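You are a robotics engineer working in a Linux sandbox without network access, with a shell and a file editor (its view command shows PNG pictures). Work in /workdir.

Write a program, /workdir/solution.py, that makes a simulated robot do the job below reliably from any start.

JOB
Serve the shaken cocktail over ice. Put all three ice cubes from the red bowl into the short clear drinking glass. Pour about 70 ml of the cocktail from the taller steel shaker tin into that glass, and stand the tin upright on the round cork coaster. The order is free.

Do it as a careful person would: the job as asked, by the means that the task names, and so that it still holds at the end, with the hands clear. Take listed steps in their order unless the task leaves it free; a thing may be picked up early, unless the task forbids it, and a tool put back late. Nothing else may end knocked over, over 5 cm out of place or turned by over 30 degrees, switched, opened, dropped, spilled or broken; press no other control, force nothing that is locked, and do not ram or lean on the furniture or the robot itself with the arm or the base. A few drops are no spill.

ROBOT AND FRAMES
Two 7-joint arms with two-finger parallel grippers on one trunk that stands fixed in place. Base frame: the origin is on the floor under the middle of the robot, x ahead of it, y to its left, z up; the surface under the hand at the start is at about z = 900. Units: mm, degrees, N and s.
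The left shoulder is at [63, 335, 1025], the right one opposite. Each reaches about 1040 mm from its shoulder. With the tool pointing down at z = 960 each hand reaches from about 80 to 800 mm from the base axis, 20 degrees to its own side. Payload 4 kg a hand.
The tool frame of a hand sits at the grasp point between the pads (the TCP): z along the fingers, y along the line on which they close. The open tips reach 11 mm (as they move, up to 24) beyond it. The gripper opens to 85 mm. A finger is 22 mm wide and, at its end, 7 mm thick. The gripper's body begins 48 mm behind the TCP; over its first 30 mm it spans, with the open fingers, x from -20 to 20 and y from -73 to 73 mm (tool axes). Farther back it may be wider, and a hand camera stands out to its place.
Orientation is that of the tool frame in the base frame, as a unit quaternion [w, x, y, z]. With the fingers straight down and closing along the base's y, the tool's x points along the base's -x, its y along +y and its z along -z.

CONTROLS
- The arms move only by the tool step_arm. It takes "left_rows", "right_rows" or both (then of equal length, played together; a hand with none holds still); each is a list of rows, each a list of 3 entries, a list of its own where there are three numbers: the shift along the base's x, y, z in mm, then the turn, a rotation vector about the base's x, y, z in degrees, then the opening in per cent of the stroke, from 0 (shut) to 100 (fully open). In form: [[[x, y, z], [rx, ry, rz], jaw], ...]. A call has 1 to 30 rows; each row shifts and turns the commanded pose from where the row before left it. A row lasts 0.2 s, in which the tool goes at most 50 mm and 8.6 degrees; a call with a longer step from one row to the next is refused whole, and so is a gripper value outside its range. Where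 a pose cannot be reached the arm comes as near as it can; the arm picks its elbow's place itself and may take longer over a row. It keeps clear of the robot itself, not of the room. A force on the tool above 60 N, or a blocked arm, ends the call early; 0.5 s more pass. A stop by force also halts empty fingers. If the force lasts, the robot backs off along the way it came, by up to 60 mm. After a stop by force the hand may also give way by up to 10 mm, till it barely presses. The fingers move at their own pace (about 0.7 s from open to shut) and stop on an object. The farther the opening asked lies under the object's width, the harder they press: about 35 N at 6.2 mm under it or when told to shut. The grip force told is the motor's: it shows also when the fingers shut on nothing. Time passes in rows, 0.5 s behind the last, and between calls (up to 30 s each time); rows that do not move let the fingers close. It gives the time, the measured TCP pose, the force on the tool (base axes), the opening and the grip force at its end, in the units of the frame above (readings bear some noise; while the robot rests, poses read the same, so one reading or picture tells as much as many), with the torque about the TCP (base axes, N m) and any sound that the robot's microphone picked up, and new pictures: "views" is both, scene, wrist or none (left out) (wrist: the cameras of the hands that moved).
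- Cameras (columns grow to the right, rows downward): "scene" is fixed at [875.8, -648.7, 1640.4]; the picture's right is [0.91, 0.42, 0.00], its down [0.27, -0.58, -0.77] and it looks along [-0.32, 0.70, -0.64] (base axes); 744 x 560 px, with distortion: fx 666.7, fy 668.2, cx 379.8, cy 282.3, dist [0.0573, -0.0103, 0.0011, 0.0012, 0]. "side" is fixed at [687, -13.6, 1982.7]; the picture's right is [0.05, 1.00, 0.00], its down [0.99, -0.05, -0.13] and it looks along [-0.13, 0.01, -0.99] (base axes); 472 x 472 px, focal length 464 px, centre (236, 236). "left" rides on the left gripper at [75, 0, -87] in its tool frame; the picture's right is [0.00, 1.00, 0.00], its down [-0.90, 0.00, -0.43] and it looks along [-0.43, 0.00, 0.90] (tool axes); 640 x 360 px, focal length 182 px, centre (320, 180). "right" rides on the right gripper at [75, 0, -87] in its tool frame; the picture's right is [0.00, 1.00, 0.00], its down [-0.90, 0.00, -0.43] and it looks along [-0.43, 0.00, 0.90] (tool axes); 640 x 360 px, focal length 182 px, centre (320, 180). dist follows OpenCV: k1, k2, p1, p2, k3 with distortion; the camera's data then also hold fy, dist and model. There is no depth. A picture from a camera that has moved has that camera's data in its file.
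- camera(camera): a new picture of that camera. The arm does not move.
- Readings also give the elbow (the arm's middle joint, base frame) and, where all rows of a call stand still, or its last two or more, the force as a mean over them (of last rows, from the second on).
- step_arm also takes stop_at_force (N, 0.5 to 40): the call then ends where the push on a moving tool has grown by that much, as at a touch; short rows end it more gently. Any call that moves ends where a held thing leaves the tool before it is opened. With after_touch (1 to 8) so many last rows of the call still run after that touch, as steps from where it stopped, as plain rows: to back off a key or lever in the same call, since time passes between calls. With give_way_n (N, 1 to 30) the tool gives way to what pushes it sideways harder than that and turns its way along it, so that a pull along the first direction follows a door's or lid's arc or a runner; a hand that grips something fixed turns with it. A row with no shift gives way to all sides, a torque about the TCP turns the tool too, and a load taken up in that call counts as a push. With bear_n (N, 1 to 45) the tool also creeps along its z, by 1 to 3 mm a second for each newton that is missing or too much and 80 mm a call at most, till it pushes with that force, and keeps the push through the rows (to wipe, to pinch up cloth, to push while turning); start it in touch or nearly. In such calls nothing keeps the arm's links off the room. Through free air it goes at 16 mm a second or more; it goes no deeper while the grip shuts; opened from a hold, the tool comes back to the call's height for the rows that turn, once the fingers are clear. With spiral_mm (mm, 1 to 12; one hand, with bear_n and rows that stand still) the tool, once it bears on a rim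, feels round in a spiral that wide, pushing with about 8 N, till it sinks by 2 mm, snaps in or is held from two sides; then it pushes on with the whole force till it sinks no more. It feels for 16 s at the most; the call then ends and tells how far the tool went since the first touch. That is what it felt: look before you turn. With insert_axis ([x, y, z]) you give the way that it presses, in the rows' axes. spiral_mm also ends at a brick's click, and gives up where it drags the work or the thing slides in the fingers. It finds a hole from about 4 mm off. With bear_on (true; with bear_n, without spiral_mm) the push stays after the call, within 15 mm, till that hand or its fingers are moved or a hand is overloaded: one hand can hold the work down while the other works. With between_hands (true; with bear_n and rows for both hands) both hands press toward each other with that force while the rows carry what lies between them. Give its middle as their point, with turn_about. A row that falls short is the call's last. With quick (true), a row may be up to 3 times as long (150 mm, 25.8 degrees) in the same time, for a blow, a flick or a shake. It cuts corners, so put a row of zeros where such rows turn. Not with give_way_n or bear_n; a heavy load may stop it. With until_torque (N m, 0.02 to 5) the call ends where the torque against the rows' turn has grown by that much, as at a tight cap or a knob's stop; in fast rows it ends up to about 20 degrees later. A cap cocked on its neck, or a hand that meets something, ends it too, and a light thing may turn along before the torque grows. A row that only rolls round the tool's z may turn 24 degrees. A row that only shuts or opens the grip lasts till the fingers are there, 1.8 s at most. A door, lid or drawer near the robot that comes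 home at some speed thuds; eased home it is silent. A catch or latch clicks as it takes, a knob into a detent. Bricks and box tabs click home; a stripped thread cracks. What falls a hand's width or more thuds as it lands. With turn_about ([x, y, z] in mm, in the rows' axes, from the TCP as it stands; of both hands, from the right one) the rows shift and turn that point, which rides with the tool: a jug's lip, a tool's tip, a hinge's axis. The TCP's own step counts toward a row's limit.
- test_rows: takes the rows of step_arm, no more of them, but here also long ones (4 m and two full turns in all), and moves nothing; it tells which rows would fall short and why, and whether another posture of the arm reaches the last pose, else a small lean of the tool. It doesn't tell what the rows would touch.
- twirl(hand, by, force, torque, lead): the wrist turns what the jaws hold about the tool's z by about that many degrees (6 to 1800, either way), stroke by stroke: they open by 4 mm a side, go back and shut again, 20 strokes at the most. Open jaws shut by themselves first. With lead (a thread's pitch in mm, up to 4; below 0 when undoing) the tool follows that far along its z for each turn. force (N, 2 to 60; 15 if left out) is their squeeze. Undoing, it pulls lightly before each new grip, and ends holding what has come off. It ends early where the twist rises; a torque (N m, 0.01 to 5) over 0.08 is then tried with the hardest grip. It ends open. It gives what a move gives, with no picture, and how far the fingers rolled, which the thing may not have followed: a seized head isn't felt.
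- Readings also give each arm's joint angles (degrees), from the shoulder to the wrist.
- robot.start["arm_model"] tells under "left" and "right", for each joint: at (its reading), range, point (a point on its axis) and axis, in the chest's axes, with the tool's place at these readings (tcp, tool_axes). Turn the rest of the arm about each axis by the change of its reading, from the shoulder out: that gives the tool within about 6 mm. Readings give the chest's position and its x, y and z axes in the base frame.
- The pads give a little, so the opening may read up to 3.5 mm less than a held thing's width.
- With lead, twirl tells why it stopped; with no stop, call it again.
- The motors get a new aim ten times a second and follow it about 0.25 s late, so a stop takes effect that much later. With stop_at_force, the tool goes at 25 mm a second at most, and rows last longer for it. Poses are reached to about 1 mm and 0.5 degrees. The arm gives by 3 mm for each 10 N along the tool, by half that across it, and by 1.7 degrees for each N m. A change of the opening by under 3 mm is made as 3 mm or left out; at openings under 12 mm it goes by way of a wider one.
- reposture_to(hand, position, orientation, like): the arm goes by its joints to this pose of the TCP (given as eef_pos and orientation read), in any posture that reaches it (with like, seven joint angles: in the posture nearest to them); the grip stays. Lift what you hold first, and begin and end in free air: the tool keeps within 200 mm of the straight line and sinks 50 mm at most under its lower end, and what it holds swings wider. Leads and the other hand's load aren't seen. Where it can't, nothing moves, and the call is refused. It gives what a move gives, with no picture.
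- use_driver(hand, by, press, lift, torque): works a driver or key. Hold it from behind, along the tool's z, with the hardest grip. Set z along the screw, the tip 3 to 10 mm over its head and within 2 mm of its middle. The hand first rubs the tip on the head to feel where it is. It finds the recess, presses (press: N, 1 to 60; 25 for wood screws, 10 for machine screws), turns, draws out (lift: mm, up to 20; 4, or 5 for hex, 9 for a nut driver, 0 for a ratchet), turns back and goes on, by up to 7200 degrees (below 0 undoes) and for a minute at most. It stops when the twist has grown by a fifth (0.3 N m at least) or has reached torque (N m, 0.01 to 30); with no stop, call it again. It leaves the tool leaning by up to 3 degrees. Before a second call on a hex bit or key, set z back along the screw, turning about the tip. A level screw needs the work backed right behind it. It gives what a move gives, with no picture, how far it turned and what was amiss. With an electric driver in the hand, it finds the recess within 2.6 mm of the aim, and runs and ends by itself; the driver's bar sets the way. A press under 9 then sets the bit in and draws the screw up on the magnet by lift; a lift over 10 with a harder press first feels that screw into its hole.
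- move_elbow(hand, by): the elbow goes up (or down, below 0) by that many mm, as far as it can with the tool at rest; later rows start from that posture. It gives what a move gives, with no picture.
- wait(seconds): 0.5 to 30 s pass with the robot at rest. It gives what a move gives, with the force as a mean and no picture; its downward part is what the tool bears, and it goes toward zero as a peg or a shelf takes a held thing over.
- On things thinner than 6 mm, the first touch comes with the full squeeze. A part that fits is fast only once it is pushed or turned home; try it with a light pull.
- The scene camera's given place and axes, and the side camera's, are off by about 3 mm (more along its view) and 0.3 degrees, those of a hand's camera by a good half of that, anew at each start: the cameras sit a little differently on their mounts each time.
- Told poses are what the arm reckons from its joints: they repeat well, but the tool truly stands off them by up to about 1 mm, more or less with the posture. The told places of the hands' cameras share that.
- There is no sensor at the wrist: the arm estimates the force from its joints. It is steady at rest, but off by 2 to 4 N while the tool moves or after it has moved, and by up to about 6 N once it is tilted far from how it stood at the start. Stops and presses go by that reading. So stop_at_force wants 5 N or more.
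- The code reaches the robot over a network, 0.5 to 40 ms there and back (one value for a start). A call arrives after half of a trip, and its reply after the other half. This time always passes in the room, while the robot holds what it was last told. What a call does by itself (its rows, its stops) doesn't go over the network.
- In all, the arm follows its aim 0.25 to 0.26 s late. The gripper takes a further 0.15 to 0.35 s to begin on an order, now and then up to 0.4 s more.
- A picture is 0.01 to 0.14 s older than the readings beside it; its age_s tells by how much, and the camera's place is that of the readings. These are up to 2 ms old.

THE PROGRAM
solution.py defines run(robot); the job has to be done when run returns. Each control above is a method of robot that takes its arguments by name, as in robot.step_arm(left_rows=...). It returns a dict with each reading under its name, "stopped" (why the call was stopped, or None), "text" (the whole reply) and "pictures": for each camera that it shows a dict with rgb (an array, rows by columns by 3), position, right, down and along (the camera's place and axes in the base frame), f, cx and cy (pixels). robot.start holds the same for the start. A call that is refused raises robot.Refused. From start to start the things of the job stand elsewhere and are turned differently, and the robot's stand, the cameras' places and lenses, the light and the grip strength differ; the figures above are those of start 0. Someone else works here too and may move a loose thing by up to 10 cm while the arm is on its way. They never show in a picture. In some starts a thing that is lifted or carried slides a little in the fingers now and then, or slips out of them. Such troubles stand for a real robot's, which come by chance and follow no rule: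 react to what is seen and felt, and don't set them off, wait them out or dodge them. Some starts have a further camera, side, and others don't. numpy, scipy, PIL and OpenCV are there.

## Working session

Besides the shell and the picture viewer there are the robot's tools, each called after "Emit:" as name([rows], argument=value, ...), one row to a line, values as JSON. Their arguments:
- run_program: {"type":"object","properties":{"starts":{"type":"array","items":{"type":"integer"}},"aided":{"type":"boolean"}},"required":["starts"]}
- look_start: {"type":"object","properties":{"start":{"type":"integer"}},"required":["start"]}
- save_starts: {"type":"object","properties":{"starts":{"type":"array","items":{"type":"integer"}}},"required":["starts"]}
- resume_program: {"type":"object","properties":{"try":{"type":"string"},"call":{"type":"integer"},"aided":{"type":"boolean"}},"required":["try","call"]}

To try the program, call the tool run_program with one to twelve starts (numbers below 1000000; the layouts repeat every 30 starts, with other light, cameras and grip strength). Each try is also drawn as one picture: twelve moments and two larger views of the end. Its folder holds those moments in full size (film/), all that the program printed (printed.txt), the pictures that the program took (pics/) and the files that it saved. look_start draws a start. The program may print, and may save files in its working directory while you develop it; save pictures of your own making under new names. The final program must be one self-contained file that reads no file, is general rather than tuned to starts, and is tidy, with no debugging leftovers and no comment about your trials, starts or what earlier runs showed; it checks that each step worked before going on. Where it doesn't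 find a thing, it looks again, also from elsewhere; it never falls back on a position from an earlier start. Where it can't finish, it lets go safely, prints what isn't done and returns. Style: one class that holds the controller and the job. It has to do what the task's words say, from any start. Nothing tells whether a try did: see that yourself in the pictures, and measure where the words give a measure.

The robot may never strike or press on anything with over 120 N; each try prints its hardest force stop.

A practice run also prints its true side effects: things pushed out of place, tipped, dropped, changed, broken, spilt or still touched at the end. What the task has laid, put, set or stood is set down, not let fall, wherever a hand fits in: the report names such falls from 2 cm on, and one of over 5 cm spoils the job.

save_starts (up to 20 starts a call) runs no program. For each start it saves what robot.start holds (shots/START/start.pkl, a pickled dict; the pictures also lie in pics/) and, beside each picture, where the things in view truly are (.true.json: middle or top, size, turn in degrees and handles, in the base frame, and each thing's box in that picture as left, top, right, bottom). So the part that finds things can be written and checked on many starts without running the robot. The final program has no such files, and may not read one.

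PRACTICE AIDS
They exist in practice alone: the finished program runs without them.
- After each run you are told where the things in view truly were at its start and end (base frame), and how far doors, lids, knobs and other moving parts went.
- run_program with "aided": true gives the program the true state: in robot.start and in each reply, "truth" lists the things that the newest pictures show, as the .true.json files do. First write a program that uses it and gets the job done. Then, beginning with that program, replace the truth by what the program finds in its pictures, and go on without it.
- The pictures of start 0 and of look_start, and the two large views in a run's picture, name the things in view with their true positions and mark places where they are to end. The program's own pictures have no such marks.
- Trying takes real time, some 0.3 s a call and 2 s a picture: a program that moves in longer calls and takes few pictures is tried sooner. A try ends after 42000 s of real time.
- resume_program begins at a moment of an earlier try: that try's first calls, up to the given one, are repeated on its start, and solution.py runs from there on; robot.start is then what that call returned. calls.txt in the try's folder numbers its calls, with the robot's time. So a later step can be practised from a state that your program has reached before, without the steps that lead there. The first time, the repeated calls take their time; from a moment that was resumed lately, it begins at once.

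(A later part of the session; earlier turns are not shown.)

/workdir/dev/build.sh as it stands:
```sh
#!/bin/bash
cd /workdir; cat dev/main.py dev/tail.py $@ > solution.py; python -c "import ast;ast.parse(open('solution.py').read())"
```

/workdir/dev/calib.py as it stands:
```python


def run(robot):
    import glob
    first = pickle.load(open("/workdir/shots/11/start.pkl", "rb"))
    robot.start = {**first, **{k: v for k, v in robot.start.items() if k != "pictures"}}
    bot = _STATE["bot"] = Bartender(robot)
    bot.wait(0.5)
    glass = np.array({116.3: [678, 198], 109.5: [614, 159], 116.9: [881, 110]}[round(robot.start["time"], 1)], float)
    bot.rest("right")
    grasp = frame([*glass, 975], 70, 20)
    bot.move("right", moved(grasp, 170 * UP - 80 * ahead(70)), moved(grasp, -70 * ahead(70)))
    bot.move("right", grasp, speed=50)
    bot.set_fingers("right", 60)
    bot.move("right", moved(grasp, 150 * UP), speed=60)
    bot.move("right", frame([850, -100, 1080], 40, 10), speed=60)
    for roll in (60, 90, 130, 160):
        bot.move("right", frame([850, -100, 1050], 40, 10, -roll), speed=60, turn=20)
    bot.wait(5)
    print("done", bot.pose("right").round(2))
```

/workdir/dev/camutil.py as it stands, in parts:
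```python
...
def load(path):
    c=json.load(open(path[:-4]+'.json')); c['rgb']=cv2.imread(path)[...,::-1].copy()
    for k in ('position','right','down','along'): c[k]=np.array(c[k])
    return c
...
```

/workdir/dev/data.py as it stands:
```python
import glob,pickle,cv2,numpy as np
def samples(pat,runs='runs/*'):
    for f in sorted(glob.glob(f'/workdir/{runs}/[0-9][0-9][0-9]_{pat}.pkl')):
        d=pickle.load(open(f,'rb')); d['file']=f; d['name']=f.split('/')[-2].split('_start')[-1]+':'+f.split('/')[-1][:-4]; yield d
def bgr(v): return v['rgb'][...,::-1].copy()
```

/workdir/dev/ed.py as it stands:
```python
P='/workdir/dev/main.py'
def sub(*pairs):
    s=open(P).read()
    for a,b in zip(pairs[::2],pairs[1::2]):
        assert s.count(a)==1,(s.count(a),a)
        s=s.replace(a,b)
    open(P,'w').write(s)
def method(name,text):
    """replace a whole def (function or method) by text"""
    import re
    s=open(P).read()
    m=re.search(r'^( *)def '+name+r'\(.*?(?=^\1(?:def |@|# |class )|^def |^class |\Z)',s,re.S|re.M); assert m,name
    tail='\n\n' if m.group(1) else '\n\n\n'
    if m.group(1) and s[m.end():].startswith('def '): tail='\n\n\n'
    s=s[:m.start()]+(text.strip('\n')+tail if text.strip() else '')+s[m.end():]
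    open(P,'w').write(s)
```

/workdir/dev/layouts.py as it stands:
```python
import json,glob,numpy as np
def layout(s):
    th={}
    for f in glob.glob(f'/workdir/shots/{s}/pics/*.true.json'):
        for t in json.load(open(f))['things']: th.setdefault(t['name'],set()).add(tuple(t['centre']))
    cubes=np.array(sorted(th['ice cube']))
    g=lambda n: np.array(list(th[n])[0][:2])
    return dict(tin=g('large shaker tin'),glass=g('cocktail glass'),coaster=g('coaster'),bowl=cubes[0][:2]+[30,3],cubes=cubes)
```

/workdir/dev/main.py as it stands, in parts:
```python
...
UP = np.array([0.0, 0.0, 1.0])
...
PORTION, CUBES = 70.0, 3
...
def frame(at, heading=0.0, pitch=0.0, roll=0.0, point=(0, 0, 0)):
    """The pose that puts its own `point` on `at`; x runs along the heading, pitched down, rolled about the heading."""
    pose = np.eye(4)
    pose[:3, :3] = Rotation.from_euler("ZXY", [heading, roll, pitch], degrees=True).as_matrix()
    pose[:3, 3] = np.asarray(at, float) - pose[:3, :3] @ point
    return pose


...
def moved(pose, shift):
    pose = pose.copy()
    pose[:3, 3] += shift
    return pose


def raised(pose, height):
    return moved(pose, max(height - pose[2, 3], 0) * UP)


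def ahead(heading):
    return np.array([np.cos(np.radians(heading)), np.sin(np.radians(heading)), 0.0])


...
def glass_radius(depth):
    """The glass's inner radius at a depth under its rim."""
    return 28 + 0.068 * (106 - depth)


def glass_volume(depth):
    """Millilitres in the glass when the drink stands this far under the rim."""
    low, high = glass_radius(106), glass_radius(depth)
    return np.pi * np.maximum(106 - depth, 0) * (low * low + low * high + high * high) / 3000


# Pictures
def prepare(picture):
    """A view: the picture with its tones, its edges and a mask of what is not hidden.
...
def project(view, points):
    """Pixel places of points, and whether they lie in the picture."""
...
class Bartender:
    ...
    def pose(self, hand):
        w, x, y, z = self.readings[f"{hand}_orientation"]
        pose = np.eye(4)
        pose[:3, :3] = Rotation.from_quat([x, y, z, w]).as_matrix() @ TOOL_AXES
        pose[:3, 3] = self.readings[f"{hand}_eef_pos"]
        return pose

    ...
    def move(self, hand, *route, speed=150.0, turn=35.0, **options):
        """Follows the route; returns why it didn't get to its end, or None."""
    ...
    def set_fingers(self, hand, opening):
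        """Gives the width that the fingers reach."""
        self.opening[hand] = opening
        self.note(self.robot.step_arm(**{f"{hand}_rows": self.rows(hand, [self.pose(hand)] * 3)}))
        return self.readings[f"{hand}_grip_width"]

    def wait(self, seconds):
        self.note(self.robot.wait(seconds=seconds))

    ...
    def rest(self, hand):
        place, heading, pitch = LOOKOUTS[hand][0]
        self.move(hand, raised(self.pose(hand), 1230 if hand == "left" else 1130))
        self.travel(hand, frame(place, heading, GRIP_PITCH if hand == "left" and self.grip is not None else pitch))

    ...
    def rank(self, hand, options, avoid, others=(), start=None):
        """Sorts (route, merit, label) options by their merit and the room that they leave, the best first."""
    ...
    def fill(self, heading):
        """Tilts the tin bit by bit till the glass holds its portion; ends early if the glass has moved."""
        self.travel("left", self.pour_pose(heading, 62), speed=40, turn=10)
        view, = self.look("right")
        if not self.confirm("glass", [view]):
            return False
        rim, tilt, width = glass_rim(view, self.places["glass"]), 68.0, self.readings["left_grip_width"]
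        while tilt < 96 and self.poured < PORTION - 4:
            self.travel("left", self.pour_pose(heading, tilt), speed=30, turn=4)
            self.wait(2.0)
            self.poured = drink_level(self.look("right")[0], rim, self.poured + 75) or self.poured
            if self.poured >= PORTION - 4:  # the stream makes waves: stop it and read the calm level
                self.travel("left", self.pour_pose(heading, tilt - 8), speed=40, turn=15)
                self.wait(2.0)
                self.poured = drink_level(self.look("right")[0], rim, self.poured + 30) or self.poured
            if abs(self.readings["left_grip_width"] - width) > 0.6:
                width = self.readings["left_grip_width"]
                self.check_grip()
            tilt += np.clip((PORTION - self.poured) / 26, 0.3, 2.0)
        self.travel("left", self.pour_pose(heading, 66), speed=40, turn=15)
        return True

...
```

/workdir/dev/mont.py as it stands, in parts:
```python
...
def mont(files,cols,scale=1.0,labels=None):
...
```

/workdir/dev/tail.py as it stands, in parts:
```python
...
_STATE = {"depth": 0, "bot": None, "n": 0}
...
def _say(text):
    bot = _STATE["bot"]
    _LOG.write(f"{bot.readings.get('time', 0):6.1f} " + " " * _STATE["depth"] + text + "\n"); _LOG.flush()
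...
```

```bash
cd /workdir; cut -c1-260 runs/020_start11/log.txt
```

```text
 118.0 move(right,<702,-137,1130.5 h75 p39.7 r0.2>) -> None at <702,-137,1130.4 h75 p39.7 r0.2> F[-0.5, -0.4, -0.2] w85.2 
 120.6 move(right,<450,-200,1220.0 h25 p45.0 r0.0>) -> None at <450,-200,1220.6 h25 p44.7 r-0.2> F[0.7, 1.3, -0.8] w85.2 
 124.9 move(right,<651,123,1145.0 h70 p20.0 r0.0>,<654,132,975.0 h70 p20.0 r0.0>) -> None at <656,133,975.1 h70 p20.1 r0.0> F[1.3, 1.4, -1.4] w85.2 
 126.9 move(right,<678,198,975.0 h70 p20.0 r0.0>,speed=50) -> None at <678,198,975.6 h70 p20.3 r-0.0> F[0.1, 2.3, -1.0] w85.2 
 128.6 set_fingers(right,60) -> 71.60 at <678,198,975.6 h70 p20.2 r0.1> F[1.2, 1.4, -0.4] w71.6 
 131.8 move(right,<678,198,1125.0 h70 p20.0 r0.0>,speed=60) -> None at <677,198,1125.5 h70 p19.8 r0.0> F[1.1, 1.4, -2.5] w71.6 
 138.3 move(right,<850,-100,1080.0 h40 p10.0 r0.0>,speed=60) -> None at <852,-101,1078.0 h40 p10.1 r-0.2> F[0.6, 1.7, -2.5] w71.6 
 142.0 move(right,<850,-100,1050.0 h40 p10.0 r-60.0>,speed=60,turn=20) -> None at <848,-99,1050.0 h41 p10.5 r-59.5> F[1.2, 0.2, -3.6] w71.6 
 144.3 move(right,<850,-100,1050.0 h30 p0.0 r-90.0>,speed=60,turn=20) -> None at <850,-100,1050.7 h129 p99.5 r-89.3> F[1.2, 2.5, -3.4] w71.6 
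 145.0 move(right,<850,-100,1050.0 h-140 p-170.0 r-50.0>,speed=60,turn=20) -> it fell short at <850,-100,1051.2 h114 p84.5 r-89.3> F[1.0, 2.2, -2.8] w71.6 
 148.3 move(right,<850,-100,1050.0 h-140 p-170.0 r-20.0>,speed=60,turn=20) -> it fell short at <845,-89,1085.1 h-159 p173.5 r-67.6> F[0.9, 2.8, -3.1] w71.6 
```

View /workdir/runs/020_start11/film.png

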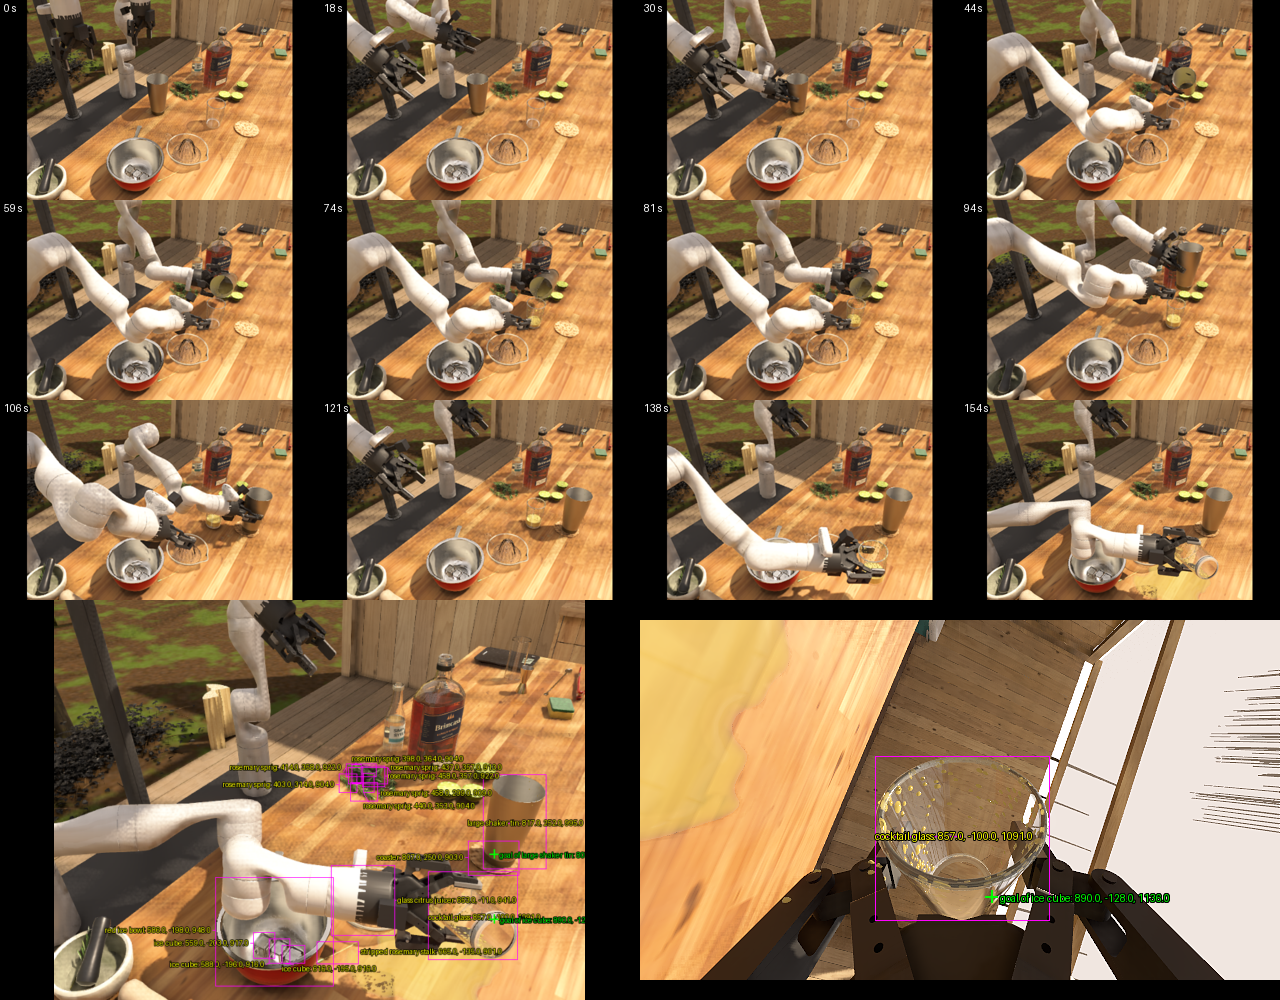

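```bash
cd /workdir; grep "serve_ice()" runs/019_start18/log.txt runs/018_start2/log.txt; grep -F " 112.2" runs/018_start2/calls.txt;  t=$(grep "serve_ice()" runs/019_start18/log.txt | awk '{print $1}'); grep -F " $t" runs/019_start18/calls.txt; sed -i 's/116.9: \[881, 110\]}/116.9: [881, 110], 112.2: [730, 153], '$t': [783, 184]}/; s/(60, 90, 130, 160)/(60, 88, 112)/; s/\[850, -100, 1050\], 40, 10, -roll/[850, -100, 1085], 30, 10, -roll/; s/print("done".*/pass/' dev/calib.py; dev/build.sh dev/calib.py
```

```text
runs/019_start18/log.txt: 119.6 serve_ice()
runs/018_start2/log.txt: 112.2 serve_ice()
72 112.2 s step_arm
71 119.6 s step_arm
```

Emit:
resume_program(try="019_start27", call=72)

```text
start 27: the program ran to its end; ended at 144 s after 12 calls; force stops 0; side effects: glass tipped; spilled 54 ml or g; glass was pushed out of place; glass is still touched; something was spilt; picture: runs/021_start27/film.png
truly, at the start (base frame, mm): ice cube middle [529.0, -250.0, 916.0], turned 90.0 degrees; cocktail glass middle [614.0, 159.0, 958.0], turned -149.0 degrees; ice cube middle [558.0, -247.0, 916.0], turned 90.0 degrees; ice cube middle [498.0, -250.0, 917.0], turned 90.0 degrees; large shaker tin middle [461.0, 131.0, 989.0], turned 1.0 degrees; coaster middle [752.0, 203.0, 903.0], turned -58.0 degrees; cocktail strainer middle [407.0, -116.0, 908.0], turned 116.0 degrees; rosemary sprig middle [353.0, 264.0, 904.0], turned -30.0 degrees; rosemary sprig middle [408.0, 249.0, 909.0], turned -11.0 degrees; rosemary sprig middle [364.0, 309.0, 922.0], turned 166.0 degrees; rosemary sprig middle [408.0, 307.0, 922.0], turned -100.0 degrees; rosemary sprig middle [386.0, 308.0, 913.0], turned 175.0 degrees; red ice bowl middle [528.0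, -247.0, 948.0], turned 90.0 degrees; rosemary sprig middle [348.0, 314.0, 904.0], turned -53.0 degrees; rosemary sprig middle [390.0, 303.0, 904.0], turned -54.0 degrees; rosemary sprig middle [382.0, 332.0, 911.0], turned 174.0 degrees
truly, at the end (base frame, mm): ice cube middle [529.0, -250.0, 916.0], turned 90.0 degrees; cocktail glass middle [861.0, -112.0, 1090.0], turned -130.0 degrees; ice cube middle [558.0, -247.0, 916.0], turned 90.0 degrees; ice cube middle [498.0, -250.0, 917.0], turned 90.0 degrees; large shaker tin middle [752.0, 202.0, 995.0], turned 16.0 degrees; coaster middle [752.0, 203.0, 903.0], turned -58.0 degrees; glass citrus juicer middle [603.0, -60.0, 941.0], turned 174.0 degrees; stripped rosemary stalk middle [615.0, -185.0, 901.0], turned -115.0 degrees; whiskey bottle middle [503.0, 430.0, 1058.0], turned 68.0 degrees; rosemary sprig middle [408.0, 307.0, 922.0], turned -100.0 degrees; rosemary sprig middle [408.0, 249.0, 909.0], turned -11.0 degrees; rosemary sprig middle [364.0, 309.0, 922.0], turned 166.0 degrees; twist-off cap middle [462.0, 528.0, 1124.0], turned 74.0 degrees; rosemary sprig middle [353.0, 264.0, 904.0], turned -30.0 degrees; rosemary sprig middle [386.0, 308.0, 913.0], turned 175.0 degrees; rosemary sprig middle [434.0, 297.0, 904.0], turned -55.0 degrees
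```

Emit:
resume_program(try="019_start20", call=68)

```text
start 20: the program ran to its end; ended at 151 s after 12 calls; force stops 0; side effects: glass tipped; spilled 58 ml or g; glass was pushed out of place; glass is still touched; something was spilt; picture: runs/022_start20/film.png
truly, at the start (base frame, mm): ice cube middle [629.0, -300.0, 916.0], turned 90.0 degrees; cocktail glass middle [881.0, 110.0, 958.0], turned 162.0 degrees; ice cube middle [658.0, -297.0, 916.0], turned 90.0 degrees; ice cube middle [598.0, -300.0, 917.0], turned 90.0 degrees; large shaker tin middle [452.0, 85.0, 989.0], turned 42.0 degrees; coaster middle [740.0, 86.0, 903.0], turned 86.0 degrees; rosemary sprig middle [391.0, -493.0, 934.0], turned 117.0 degrees; black pestle middle [407.0, -478.0, 946.0], turned 123.0 degrees; white mortar middle [416.0, -494.0, 925.0], turned 90.0 degrees; small shaker tin middle [513.0, -632.0, 970.0], turned 90.0 degrees; rosemary sprig middle [453.0, 214.0, 904.0], turned -30.0 degrees; rosemary sprig middle [464.0, 258.0, 922.0], turned 166.0 degrees; rosemary sprig middle [508.0, 199.0, 909.0], turned -11.0 degrees; rosemary sprig middle [448.0, 264.0, 904.0], turned -53.0 degrees; rosemary sprig middle [487.0, 257.0, 913.0], turned 175.0 degrees; rosemary sprig middle [508.0, 257.0, 922.0], turned -100.0 degrees
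truly, at the end (base frame, mm): ice cube middle [629.0, -300.0, 916.0], turned 90.0 degrees; cocktail glass middle [868.0, -105.0, 1090.0], turned -74.0 degrees; ice cube middle [658.0, -297.0, 916.0], turned 90.0 degrees; ice cube middle [598.0, -300.0, 917.0], turned 90.0 degrees; large shaker tin middle [452.0, 85.0, 989.0], turned 18.0 degrees; coaster middle [740.0, 86.0, 903.0], turned 86.0 degrees; glass citrus juicer middle [703.0, -111.0, 941.0], turned 174.0 degrees; red ice bowl middle [628.0, -297.0, 948.0], turned 90.0 degrees; rosemary sprig middle [464.0, 258.0, 922.0], turned 166.0 degrees; twist-off cap middle [562.0, 478.0, 1124.0], turned 74.0 degrees; rosemary sprig middle [508.0, 257.0, 922.0], turned -100.0 degrees; rosemary sprig middle [453.0, 214.0, 904.0], turned -30.0 degrees; rosemary sprig middle [487.0, 257.0, 913.0], turned 175.0 degrees; whiskey bottle middle [604.0, 380.0, 1058.0], turned 68.0 degrees; rosemary sprig middle [448.0, 264.0, 904.0], turned -53.0 degrees; rosemary sprig middle [482.0, 282.0, 911.0], turned 174.0 degrees
```

```bash
cd /workdir; for s in 11 27; do for k in "take_tin -> True" "pour -> True"; do t=$(grep -F "$k" runs/019_start$s/log.txt | head -1| awk '{print $1}'); echo $s $k; grep -F " $t s" runs/019_start$s/calls.txt; done; done
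cat > dev/calib2.py <<'EOF'


def run(robot):
    first = pickle.load(open("/workdir/shots/11/start.pkl", "rb"))
    robot.start = {**first, **{k: v for k, v in robot.start.items() if k != "pictures"}}
    bot = _STATE["bot"] = Bartender(robot)
    bot.wait(0.5)
    bot.opening["left"] = 0
    bot.rest("right")
    bot.move("left", raised(bot.pose("left"), 1170))
    bot.move("left", frame([800, 120, 1170], -15, 20), speed=80)
    for roll, z in ((50, 1130), (75, 1100), (88, 1100), (105, 1100), (120, 1100)):
        bot.move("left", frame([800, 120, z], -15, 20, roll), speed=60, turn=10)
    bot.wait(6)
EOF
dev/build.sh dev/calib2.py
```

```text
11 take_tin -> True
13 31.9 s step_arm
14 31.9 s camera
11 pour -> True
60 94.1 s step_arm
27 take_tin -> True
13 31.0 s step_arm
14 31.0 s camera
27 pour -> True
57 88.5 s step_arm
```

Emit:
resume_program(try="019_start27", call=13)

```text
start 27: the program ran to its end; ended at 61 s after 11 calls; force stops 0; side effects: large tin tipped; spilled 108 ml or g; large tin is still touched; something was spilt; picture: runs/023_start27/film.png
truly, at the start (base frame, mm): ice cube middle [529.0, -250.0, 916.0], turned 90.0 degrees; cocktail glass middle [614.0, 159.0, 958.0], turned -149.0 degrees; ice cube middle [558.0, -247.0, 916.0], turned 90.0 degrees; ice cube middle [498.0, -250.0, 917.0], turned 90.0 degrees; large shaker tin middle [461.0, 131.0, 989.0], turned 1.0 degrees; coaster middle [752.0, 203.0, 903.0], turned -58.0 degrees; cocktail strainer middle [407.0, -116.0, 908.0], turned 116.0 degrees; rosemary sprig middle [353.0, 264.0, 904.0], turned -30.0 degrees; rosemary sprig middle [408.0, 249.0, 909.0], turned -11.0 degrees; rosemary sprig middle [364.0, 309.0, 922.0], turned 166.0 degrees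; rosemary sprig middle [408.0, 307.0, 922.0], turned -100.0 degrees; rosemary sprig middle [386.0, 308.0, 913.0], turned 175.0 degrees; red ice bowl middle [528.0, -247.0, 948.0], turned 90.0 degrees; rosemary sprig middle [348.0, 314.0, 904.0], turned -53.0 degrees; rosemary sprig middle [390.0, 303.0, 904.0], turned -54.0 degrees; rosemary sprig middle [382.0, 332.0, 911.0], turned 174.0 degrees
truly, at the end (base frame, mm): ice cube middle [529.0, -250.0, 916.0], turned 90.0 degrees; cocktail glass middle [614.0, 159.0, 958.0], turned -149.0 degrees; ice cube middle [558.0, -247.0, 916.0], turned 90.0 degrees; ice cube middle [498.0, -250.0, 917.0], turned 90.0 degrees; large shaker tin middle [811.0, 125.0, 1104.0], turned 4.0 degrees; coaster middle [752.0, 203.0, 903.0], turned -58.0 degrees; red ice bowl middle [528.0, -247.0, 948.0], turned 90.0 degrees; glass citrus juicer middle [603.0, -60.0, 941.0], turned 174.0 degrees; cocktail strainer middle [407.0, -116.0, 908.0], turned 116.0 degrees; lime half middle [645.0, 383.0, 913.0], turned 140.0 degrees; stripped rosemary stalk middle [615.0, -185.0, 901.0], turned -115.0 degrees; lime half middle [590.0, 358.0, 913.0], turned 90.0 degrees; wooden muddler middle [480.0, -433.0, 921.0], turned -86.0 degrees; black pestle middle [307.0, -428.0, 946.0], turned 123.0 degrees; rosemary sprig middle [291.0, -443.0, 934.0], turned 117.0 degrees; white mortar middle [316.0, -444.0, 925.0], turned 90.0 degrees
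```

Emit:
resume_program(try="019_start27", call=57)

```text
start 27: the program ran to its end; ended at 119 s after 11 calls; force stops 0; side effects: large tin tipped; spilled 55 ml or g; large tin is still touched; something was spilt; picture: runs/024_start27/film.png
truly, at the start (base frame, mm): ice cube middle [529.0, -250.0, 916.0], turned 90.0 degrees; cocktail glass middle [614.0, 159.0, 958.0], turned -149.0 degrees; ice cube middle [558.0, -247.0, 916.0], turned 90.0 degrees; ice cube middle [498.0, -250.0, 917.0], turned 90.0 degrees; large shaker tin middle [461.0, 131.0, 989.0], turned 1.0 degrees; coaster middle [752.0, 203.0, 903.0], turned -58.0 degrees; cocktail strainer middle [407.0, -116.0, 908.0], turned 116.0 degrees; rosemary sprig middle [353.0, 264.0, 904.0], turned -30.0 degrees; rosemary sprig middle [408.0, 249.0, 909.0], turned -11.0 degrees; rosemary sprig middle [364.0, 309.0, 922.0], turned 166.0 degrees; rosemary sprig middle [408.0, 307.0, 922.0], turned -100.0 degrees; rosemary sprig middle [386.0, 308.0, 913.0], turned 175.0 degrees; red ice bowl middle [528.0, -247.0, 948.0], turned 90.0 degrees; rosemary sprig middle [348.0, 314.0, 904.0], turned -53.0 degrees; rosemary sprig middle [390.0, 303.0, 904.0], turned -54.0 degrees; rosemary sprig middle [382.0, 332.0, 911.0], turned 174.0 degrees
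truly, at the end (base frame, mm): ice cube middle [529.0, -250.0, 916.0], turned 90.0 degrees; cocktail glass middle [614.0, 159.0, 958.0], turned -149.0 degrees; ice cube middle [558.0, -247.0, 916.0], turned 90.0 degrees; ice cube middle [498.0, -250.0, 917.0], turned 90.0 degrees; large shaker tin middle [811.0, 125.0, 1104.0], turned 4.0 degrees; coaster middle [752.0, 203.0, 903.0], turned -58.0 degrees; red ice bowl middle [528.0, -247.0, 948.0], turned 90.0 degrees; glass citrus juicer middle [603.0, -60.0, 941.0], turned 174.0 degrees; cocktail strainer middle [407.0, -116.0, 908.0], turned 116.0 degrees; lime half middle [645.0, 383.0, 913.0], turned 140.0 degrees; stripped rosemary stalk middle [615.0, -185.0, 901.0], turned -115.0 degrees; lime half middle [590.0, 358.0, 913.0], turned 90.0 degrees; wooden muddler middle [480.0, -433.0, 921.0], turned -86.0 degrees; black pestle middle [307.0, -428.0, 946.0], turned 123.0 degrees; rosemary sprig middle [291.0, -443.0, 934.0], turned 117.0 degrees; white mortar middle [316.0, -444.0, 925.0], turned 90.0 degrees
```

```bash
cd /workdir; python - <<'EOF'
import sys; sys.path.insert(0,'dev')
from ed import *
method('glass_volume','''
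def glass_volume(depth):
    """Millilitres in the glass when the drink stands this far under the rim."""
    low, high = 25.4, glass_radius(depth) - 2.6
    return np.pi * np.maximum(106 - depth, 0) * (low * low + low * high + high * high) / 3000
''')
sub('while tilt < 96 and self.poured < PORTION - 4:','while tilt < 96 and self.poured < PORTION - 2.5:',
'if self.poured >= PORTION - 4:','if self.poured >= PORTION - 2.5:',
'(PORTION - self.poured) / 26','(PORTION - self.poured) / 22')
import main as M, numpy as np
for d in (80.25,79.25,75,74.5,74): print(d,M.glass_volume(d))
EOF
cat > dev/dump.py <<'EOF'


_whole = run
def run(robot):
    _whole(robot)
    bot = _STATE["bot"]; _say("DUMP")
    glass = bot.places["glass"]; bot.opening["right"] = 85
    options = []
    for heading in range(10, 110, 5):
        grasp = frame([*glass, 978], heading, 25)
        options.append(([moved(grasp, 170 * UP - 70 * ahead(heading)), moved(grasp, -60 * ahead(heading)), grasp], 0, heading))
    choice = bot.rank("right", options, ["tin", "bowl"], np.array([[*(bot.places["bowl"] + [75, 186]), 930, 70]]))[0]
    bot.move("right", *choice.route[:2]); bot.move("right", choice.route[2], speed=50)
    bot.set_fingers("right", 60)
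    bot.move("right", moved(choice.route[2], 190 * UP), speed=60)
    bot.move("right", frame([870, -130, 1130], 25, 15), speed=70, turn=15)
    for roll in (60, 87, 112):
        bot.move("right", frame([870, -130, 1110], 25, 15, -roll), speed=60, turn=20)
    bot.wait(5)
EOF
dev/build.sh dev/dump.py
```

```text
80.25 55.87142853714158
79.25 58.193142823786836
75 68.19052126078341
74.5 69.38059696093917
74 70.57361453642032
```

Emit:
run_program(starts=[7,16,38,1])

```text
start 7: the program ran to its end; ended at 281 s after 186 calls; force stops 0; side effects: glass tipped; spilled 74 ml or g; glass was pushed out of place; glass is still touched; something was spilt; picture: runs/025_start7/film.png
truly, at the start (base frame, mm): ice cube middle [529.0, -250.0, 916.0], turned 90.0 degrees; cocktail glass middle [555.0, 248.0, 958.0], turned 128.0 degrees; ice cube middle [558.0, -247.0, 916.0], turned 90.0 degrees; ice cube middle [498.0, -250.0, 917.0], turned 90.0 degrees; large shaker tin middle [333.0, 100.0, 989.0], turned -168.0 degrees; coaster middle [714.0, 150.0, 903.0], turned -96.0 degrees; cocktail strainer middle [407.0, -116.0, 908.0], turned 116.0 degrees; rosemary sprig middle [408.0, 249.0, 909.0], turned -11.0 degrees; rosemary sprig middle [353.0, 264.0, 904.0], turned -30.0 degrees; red ice bowl middle [528.0, -247.0, 948.0], turned 90.0 degrees; rosemary sprig middle [364.0, 308.0, 922.0], turned 166.0 degrees; rosemary sprig middle [408.0, 307.0, 922.0], turned -100.0 degrees; rosemary sprig middle [387.0, 307.0, 913.0], turned 175.0 degrees; rosemary sprig middle [390.0, 303.0, 904.0], turned -54.0 degrees; rosemary sprig middle [348.0, 314.0, 904.0], turned -53.0 degrees; rosemary sprig middle [434.0, 297.0, 904.0], turned -55.0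 degrees
truly, at the end (base frame, mm): ice cube middle [544.0, 89.0, 913.0], turned 165.0 degrees; cocktail glass middle [875.0, -141.0, 1144.0], turned 8.0 degrees; ice cube middle [606.0, 126.0, 915.0], turned -46.0 degrees; ice cube middle [1035.0, 134.0, 913.0], turned 55.0 degrees; large shaker tin middle [711.0, 153.0, 995.0], turned 162.0 degrees; coaster middle [714.0, 150.0, 903.0], turned -96.0 degrees; glass citrus juicer middle [603.0, -61.0, 941.0], turned 174.0 degrees; whiskey bottle middle [504.0, 430.0, 1058.0], turned 68.0 degrees; stripped rosemary stalk middle [615.0, -185.0, 901.0], turned -115.0 degrees; rosemary sprig middle [408.0, 307.0, 922.0], turned -100.0 degrees; rosemary sprig middle [408.0, 249.0, 909.0], turned -11.0 degrees; rosemary sprig middle [364.0, 308.0, 922.0], turned 166.0 degrees; twist-off cap middle [462.0, 528.0, 1124.0], turned 74.0 degrees; rosemary sprig middle [353.0, 264.0, 904.0], turned -30.0 degrees; rosemary sprig middle [387.0, 307.0, 913.0], turned 175.0 degrees; rosemary sprig middle [434.0, 297.0, 904.0], turned -55.0 degrees
t=252.9 poured 68.8 served 3 coaster True side True

start 16: the program ran to its end; ended at 284 s after 185 calls; force stops 0; side effects: glass tipped; spilled 77 ml or g; glass was pushed out of place; glass is still touched; something was spilt; picture: runs/025_start16/film.png
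truly, at the start (base frame, mm): ice cube middle [629.0, -250.0, 916.0], turned 90.0 degrees; cocktail glass middle [666.0, 190.0, 958.0], turned 19.0 degrees; ice cube middle [658.0, -247.0, 916.0], turned 90.0 degrees; ice cube middle [598.0, -250.0, 917.0], turned 90.0 degrees; large shaker tin middle [421.0, 123.0, 989.0], turned -130.0 degrees; coaster middle [924.0, 286.0, 903.0], turned -30.0 degrees; rosemary sprig middle [453.0, 264.0, 904.0], turned -30.0 degrees; cocktail strainer middle [507.0, -115.0, 908.0], turned 116.0 degrees; rosemary sprig middle [464.0, 309.0, 922.0], turned 166.0 degrees; rosemary sprig middle [508.0, 249.0, 909.0], turned -11.0 degrees; rosemary sprig middle [448.0, 314.0, 904.0], turned -53.0 degrees; rosemary sprig middle [508.0, 307.0, 922.0], turned -100.0 degrees; rosemary sprig middle [486.0, 308.0, 913.0], turned 175.0 degrees; rosemary sprig middle [490.0, 304.0, 904.0], turned -54.0 degrees; rosemary sprig middle [482.0, 332.0, 911.0], turned 174.0 degrees; black pestle middle [407.0, -428.0, 946.0], turned 123.0 degrees
truly, at the end (base frame, mm): ice cube middle [1011.0, 196.0, 912.0], turned 161.0 degrees; cocktail glass middle [883.0, -144.0, 1116.0], turned 33.0 degrees; ice cube middle [776.0, 16.0, 915.0], turned 15.0 degrees; large shaker tin middle [913.0, 270.0, 995.0], turned -154.0 degrees; coaster middle [924.0, 286.0, 903.0], turned -30.0 degrees; glass citrus juicer middle [703.0, -60.0, 941.0], turned 174.0 degrees; stripped rosemary stalk middle [715.0, -185.0, 901.0], turned -115.0 degrees; red ice bowl middle [628.0, -246.0, 948.0], turned 89.0 degrees; rosemary sprig middle [464.0, 309.0, 922.0], turned 166.0 degrees; rosemary sprig middle [453.0, 264.0, 904.0], turned -30.0 degrees; rosemary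 sprig middle [508.0, 307.0, 922.0], turned -100.0 degrees; rosemary sprig middle [508.0, 249.0, 909.0], turned -11.0 degrees; rosemary sprig middle [486.0, 308.0, 913.0], turned 175.0 degrees; rosemary sprig middle [448.0, 314.0, 904.0], turned -53.0 degrees; rosemary sprig middle [482.0, 332.0, 911.0], turned 174.0 degrees; rosemary sprig middle [490.0, 304.0, 904.0], turned -54.0 degrees
t=250.0 poured 70.0 served 3 coaster True side True

start 38: the program ran to its end; ended at 310 s after 213 calls; force stops 0; side effects: glass tipped; spilled 81 ml or g; rosemary was pushed out of place; glass was pushed out of place; rosemary was pushed out of place; rosemary was pushed out of place; picture: runs/025_start38/film.png
truly, at the start (base frame, mm): ice cube middle [629.0, -300.0, 916.0], turned 90.0 degrees; cocktail glass middle [647.0, 137.0, 958.0], turned -150.0 degrees; ice cube middle [658.0, -297.0, 916.0], turned 90.0 degrees; ice cube middle [598.0, -300.0, 917.0], turned 90.0 degrees; large shaker tin middle [509.0, 83.0, 989.0], turned -97.0 degrees; coaster middle [820.0, 111.0, 903.0], turned 31.0 degrees; rosemary sprig middle [453.0, 214.0, 904.0], turned -30.0 degrees; rosemary sprig middle [464.0, 259.0, 922.0], turned 166.0 degrees; rosemary sprig middle [508.0, 199.0, 909.0], turned -11.0 degrees; rosemary sprig middle [448.0, 264.0, 904.0], turned -53.0 degrees; rosemary sprig middle [508.0, 257.0, 922.0], turned -100.0 degrees; rosemary sprig middle [486.0, 258.0, 913.0], turned 175.0 degrees; cocktail strainer middle [507.0, -165.0, 908.0], turned 116.0 degrees; rosemary sprig middle [490.0, 254.0, 904.0], turned -54.0 degrees; rosemary sprig middle [482.0, 282.0, 911.0], turned 174.0 degrees; rosemary sprig middle [534.0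, 247.0, 904.0], turned -55.0 degrees
truly, at the end (base frame, mm): ice cube middle [480.0, 340.0, 913.0], turned 50.0 degrees; cocktail glass middle [879.0, -146.0, 1117.0], turned -151.0 degrees; ice cube middle [711.0, 190.0, 914.0], turned -3.0 degrees; ice cube middle [784.0, -52.0, 913.0], turned -93.0 degrees; large shaker tin middle [822.0, 117.0, 995.0], turned -97.0 degrees; coaster middle [820.0, 111.0, 903.0], turned 31.0 degrees; glass citrus juicer middle [703.0, -110.0, 941.0], turned 174.0 degrees; stripped rosemary stalk middle [715.0, -235.0, 901.0], turned -115.0 degrees; red ice bowl middle [627.0, -296.0, 948.0], turned 87.0 degrees; twist-off cap middle [562.0, 478.0, 1124.0], turned 74.0 degrees; rosemary sprig middle [457.0, 276.0, 913.0], turned -100.0 degrees; rosemary sprig middle [453.0, 214.0, 904.0], turned -30.0 degrees; whiskey bottle middle [603.0, 380.0, 1058.0], turned 68.0 degrees; rosemary sprig middle [441.0, 289.0, 911.0], turned -116.0 degrees; rosemary sprig middle [415.0, 290.0, 909.0], turned -122.0 degrees; rosemary sprig middle [448.0, 264.0, 904.0], turned -53.0 degrees
t=278.9 poured 72.4 served 3 coaster True side True

start 1: the program ran to its end; ended at 277 s after 180 calls; force stops 0; side effects: glass tipped; spilled 76 ml or g; glass was pushed out of place; glass is still touched; something was spilt; picture: runs/025_start1/film.png
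truly, at the start (base frame, mm): ice cube middle [529.0, -250.0, 916.0], turned 90.0 degrees; cocktail glass middle [521.0, 137.0, 958.0], turned 114.0 degrees; ice cube middle [558.0, -247.0, 916.0], turned 90.0 degrees; ice cube middle [498.0, -250.0, 917.0], turned 90.0 degrees; large shaker tin middle [320.0, 109.0, 989.0], turned 140.0 degrees; coaster middle [779.0, 243.0, 903.0], turned -151.0 degrees; cocktail strainer middle [407.0, -116.0, 908.0], turned 116.0 degrees; rosemary sprig middle [408.0, 249.0, 909.0], turned -11.0 degrees; rosemary sprig middle [353.0, 264.0, 904.0], turned -30.0 degrees; red ice bowl middle [528.0, -247.0, 948.0], turned 90.0 degrees; rosemary sprig middle [364.0, 308.0, 922.0], turned 166.0 degrees; rosemary sprig middle [408.0, 307.0, 922.0], turned -100.0 degrees; rosemary sprig middle [387.0, 307.0, 913.0], turned 175.0 degrees; rosemary sprig middle [390.0, 303.0, 904.0], turned -54.0 degrees; rosemary sprig middle [348.0, 314.0, 904.0], turned -53.0 degrees; rosemary sprig middle [434.0, 297.0, 904.0], turned -55.0 degrees
truly, at the end (base frame, mm): cocktail glass middle [882.0, -146.0, 1116.0], turned -91.0 degrees; ice cube middle [678.0, 22.0, 913.0], turned -154.0 degrees; large shaker tin middle [776.0, 246.0, 995.0], turned 108.0 degrees; coaster middle [779.0, 243.0, 903.0], turned -151.0 degrees; glass citrus juicer middle [603.0, -61.0, 941.0], turned 174.0 degrees; stripped rosemary stalk middle [615.0, -185.0, 901.0], turned -115.0 degrees; whiskey bottle middle [504.0, 430.0, 1058.0], turned 68.0 degrees; rosemary sprig middle [408.0, 307.0, 922.0], turned -100.0 degrees; rosemary sprig middle [408.0, 249.0, 909.0], turned -11.0 degrees; rosemary sprig middle [364.0, 308.0, 922.0], turned 166.0 degrees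; twist-off cap middle [462.0, 528.0, 1124.0], turned 74.0 degrees; rosemary sprig middle [353.0, 264.0, 904.0], turned -30.0 degrees; rosemary sprig middle [387.0, 307.0, 913.0], turned 175.0 degrees; rosemary sprig middle [434.0, 297.0, 904.0], turned -55.0 degrees; rosemary sprig middle [390.0, 303.0, 904.0], turned -54.0 degrees; rosemary sprig middle [382.0, 332.0, 911.0], turned 174.0 degrees
t=240.2 poured 70.0 served 3 coaster True side True
```

```bash
cd /workdir; for d in runs/025*; do sed -i '/DUMP/,$d' $d/log.txt; done; python dev/brief.py '025*'; for s in 38 7; do t=$(grep "serve_ice()" runs/025_start$s/log.txt | awk '{print $1}'); grep -F " $t s" runs/025_start$s/calls.txt; done; cd dev; python - <<'EOF'
from test1 import *; from mont import mont
S=list(samples('overview','runs/025_start38')); ims=[pickle.load(open('/workdir/shots/38/start.pkl','rb'))['pictures']['scene']]+[S[0]['pictures']['scene'],S[-1]['pictures']['scene']]
out=[]
for p in ims:
    v=M.prepare(p); u,w,_=M.project(v,np.array([[560,200,930.]])); r=110
    out.append(cv2.resize(bgr(v)[int(w[0])-r:int(w[0])+r,int(u[0])-r:int(u[0])+r],(440,440),interpolation=cv2.INTER_CUBIC))
cv2.imwrite('/workdir/view/a.png',mont(out,3))
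EOF
```

```text
== 025_start1
 rooms take_tin:22 plan_pour:46 plan_drop:56 plan_stan:26 put_on_co:91 grip_cube:138 plan_drop:54 deliver_c:33 grip_cube:153 plan_drop:55 deliver_c:32 grip_cube:162 plan_drop:55 deliver_c:32 watch ['63']
 sight ti73 ti71 gl98 gl04 gl03 gl05 co85 co62 co43 ti87 bo90 bo90 gl73 gl70 bo89 bo88 gl70 gl66 bo89 bo94 gl71 gl62
 level 25 41 57 72 69 | change ['2.37', '2.12', '3.61'] | cubes [['0.26', '0.26', '0.21'], ['0.23', '0.23'], ['0.26']]
 slips <3,0,-2.2 p-0.5> <0,0,-0.2 p0.0> <0,0,0.8 p0.0> <-3,0,3.8 p1.5> <0,0,0.2 p0.0> w ['32.00', '31.50', '31.50']
== 025_start16
 rooms take_tin:83 plan_pour:-12 plan_drop:60 plan_stan:13 put_on_co:92 grip_cube:54 plan_drop:60 deliver_c:33 grip_cube:79 plan_drop:61 deliver_c:34 grip_cube:104 plan_drop:60 deliver_c:34 watch ['73']
 sight ti69 ti52 gl75 gl84 gl88 gl89 co63 co35 co56 ti79 bo65 bo76 gl55 gl44 bo64 bo70 gl51 gl43 bo66 bo76 gl52 gl43
 level 20 38 53 64 72 69 | change ['2.11', '1.71', '2.19'] | cubes [['0.26', '0.21', '0.17'], ['0.23', '0.19'], ['0.24']]
 slips <-1,0,3.8 p-1.0> <-2,0,-13.0 p0.5> <-7,0,2.5 p4.0> <4,0,1.8 p-0.5> <0,0,0.0 p0.0> w ['32.00', '31.60', '31.60']
  !  119.5  confirm(tin,[view]) -> False {'tin': '[914.0, 270.0]', 'glass': '[666.0, 192.0]', 'bowl': '[630.0, -248.0]', 'coaster': '[920.0, 280.0]'}
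== 025_start38
 rooms take_tin:102 plan_pour:10 plan_drop:75 plan_stan:18 put_on_co:74 plan_stan:26 put_on_co:121 plan_stan:18 put_on_co:65 plan_stan:24 put_on_co:112 plan_stan:-8 put_on_co:89 plan_stan:26 put_on_co:121 grip_cube:55 plan_drop:72 deliver_c:30 grip_cube:81 plan_drop:73 deliver_c:33 grip_cube:109 plan_drop:73 deliver_c:34 watch ['34']
 sight ti65 ti70 gl84 gl85 gl87 gl89 co69 co67 co42 co70 co67 co41 co60 co69 co44 co62 ti66 bo81 bo81 gl56 gl48 bo85 bo85 gl52 gl46 bo86 bo88 gl50 gl46
 level 12 26 47 66 69 66 77 72 | change ['2.64', '2.59', '2.51'] | cubes [['0.28', '0.28', '0.23'], ['0.27', '0.24'], ['0.25']]
 slips <1,0,-0.2 p-0.5> <0,0,-0.2 p0.0> <0,0,0.0 p0.0> <1,0,0.3 p-0.5> <0,0,-0.2 p0.0> <0,0,-0.2 p0.0> <-2,0,0.0 p0.5> <0,0,0.0 p0.0> <-0,0,0.5 p0.0> <3,0,-0.2 p-0.5> <-1,0,0.0 p0.0> <0,0,0.2 p0.0> w ['32.00', '31.60', '31.60']
  !  107.8  confirm(coaster,[view]) -> False {'tin': '[509.0, 83.0]', 'glass': '[647.0, 141.0]', 'bowl': '[628.0, -294.0]', 'coaster': '[823.0, 117.0]'}
  !  107.8  start_over(coaster)
  !  107.8 put_on_coaster -> False
  !  114.5  has_left(coaster,[view]) -> True {'tin': '[509.0, 83.0]', 'glass': '[647.0, 141.0]', 'bowl': '[628.0, -294.0]', 'coaster': '[817.0, 148.0]'}
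  !  114.5  start_over(coaster,[left,<816,112,1150.6 h35 p21.0 r0.0>])
  !  116.1 put_on_coaster -> False
  !  119.2  confirm(coaster,[view]) -> False {'tin': '[509.0, 83.0]', 'glass': '[647.0, 141.0]', 'bowl': '[628.0, -294.0]', 'coaster': '[821.0, 118.0]'}
  !  119.2  start_over(coaster)
  !  119.2 put_on_coaster -> False
  !  125.2  has_left(coaster,[view]) -> True {'tin': '[509.0, 83.0]', 'glass': '[647.0, 141.0]', 'bowl': '[628.0, -294.0]', 'coaster': '[727.0, 197.0]'}
  !  125.2  start_over(coaster,[left,<816,113,1150.8 h35 p20.5 r0.0>])
  !  126.9 put_on_coaster -> False
  !  130.9  confirm(coaster,[view]) -> False {'tin': '[509.0, 83.0]', 'glass': '[647.0, 141.0]', 'bowl': '[628.0, -294.0]', 'coaster': '[823.0, 117.0]'}
  !  130.9  start_over(coaster)
  !  130.9 put_on_coaster -> False
== 025_start7
 rooms take_tin:29 plan_pour:10 plan_drop:54 plan_stan:19 put_on_co:82 grip_cube:138 plan_drop:52 deliver_c:33 grip_cube:153 plan_drop:52 deliver_c:33 grip_cube:161 plan_drop:52 deliver_c:32 watch ['33']
 sight ti66 ti69 gl95 gl95 gl98 gl00 co00 co70 co70 ti78 bo75 bo84 gl75 gl54 bo73 bo83 gl75 gl54 bo74 bo80 gl73 gl53
 level 25 42 59 67 66 69 68 | change ['2.23', '2.05', '1.98'] | cubes [['0.27', '0.24', '0.16'], ['0.27', '0.19'], ['0.26']]
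 slips <2,0,0.0 p-0.5> <-2,0,0.0 p0.5> <0,0,0.5 p0.0> <0,0,-0.5 p0.0> <1,0,0.3 p-0.5> w ['31.90', '31.70', '31.70']
106 153.0 s step_arm
78 123.9 s step_arm
```

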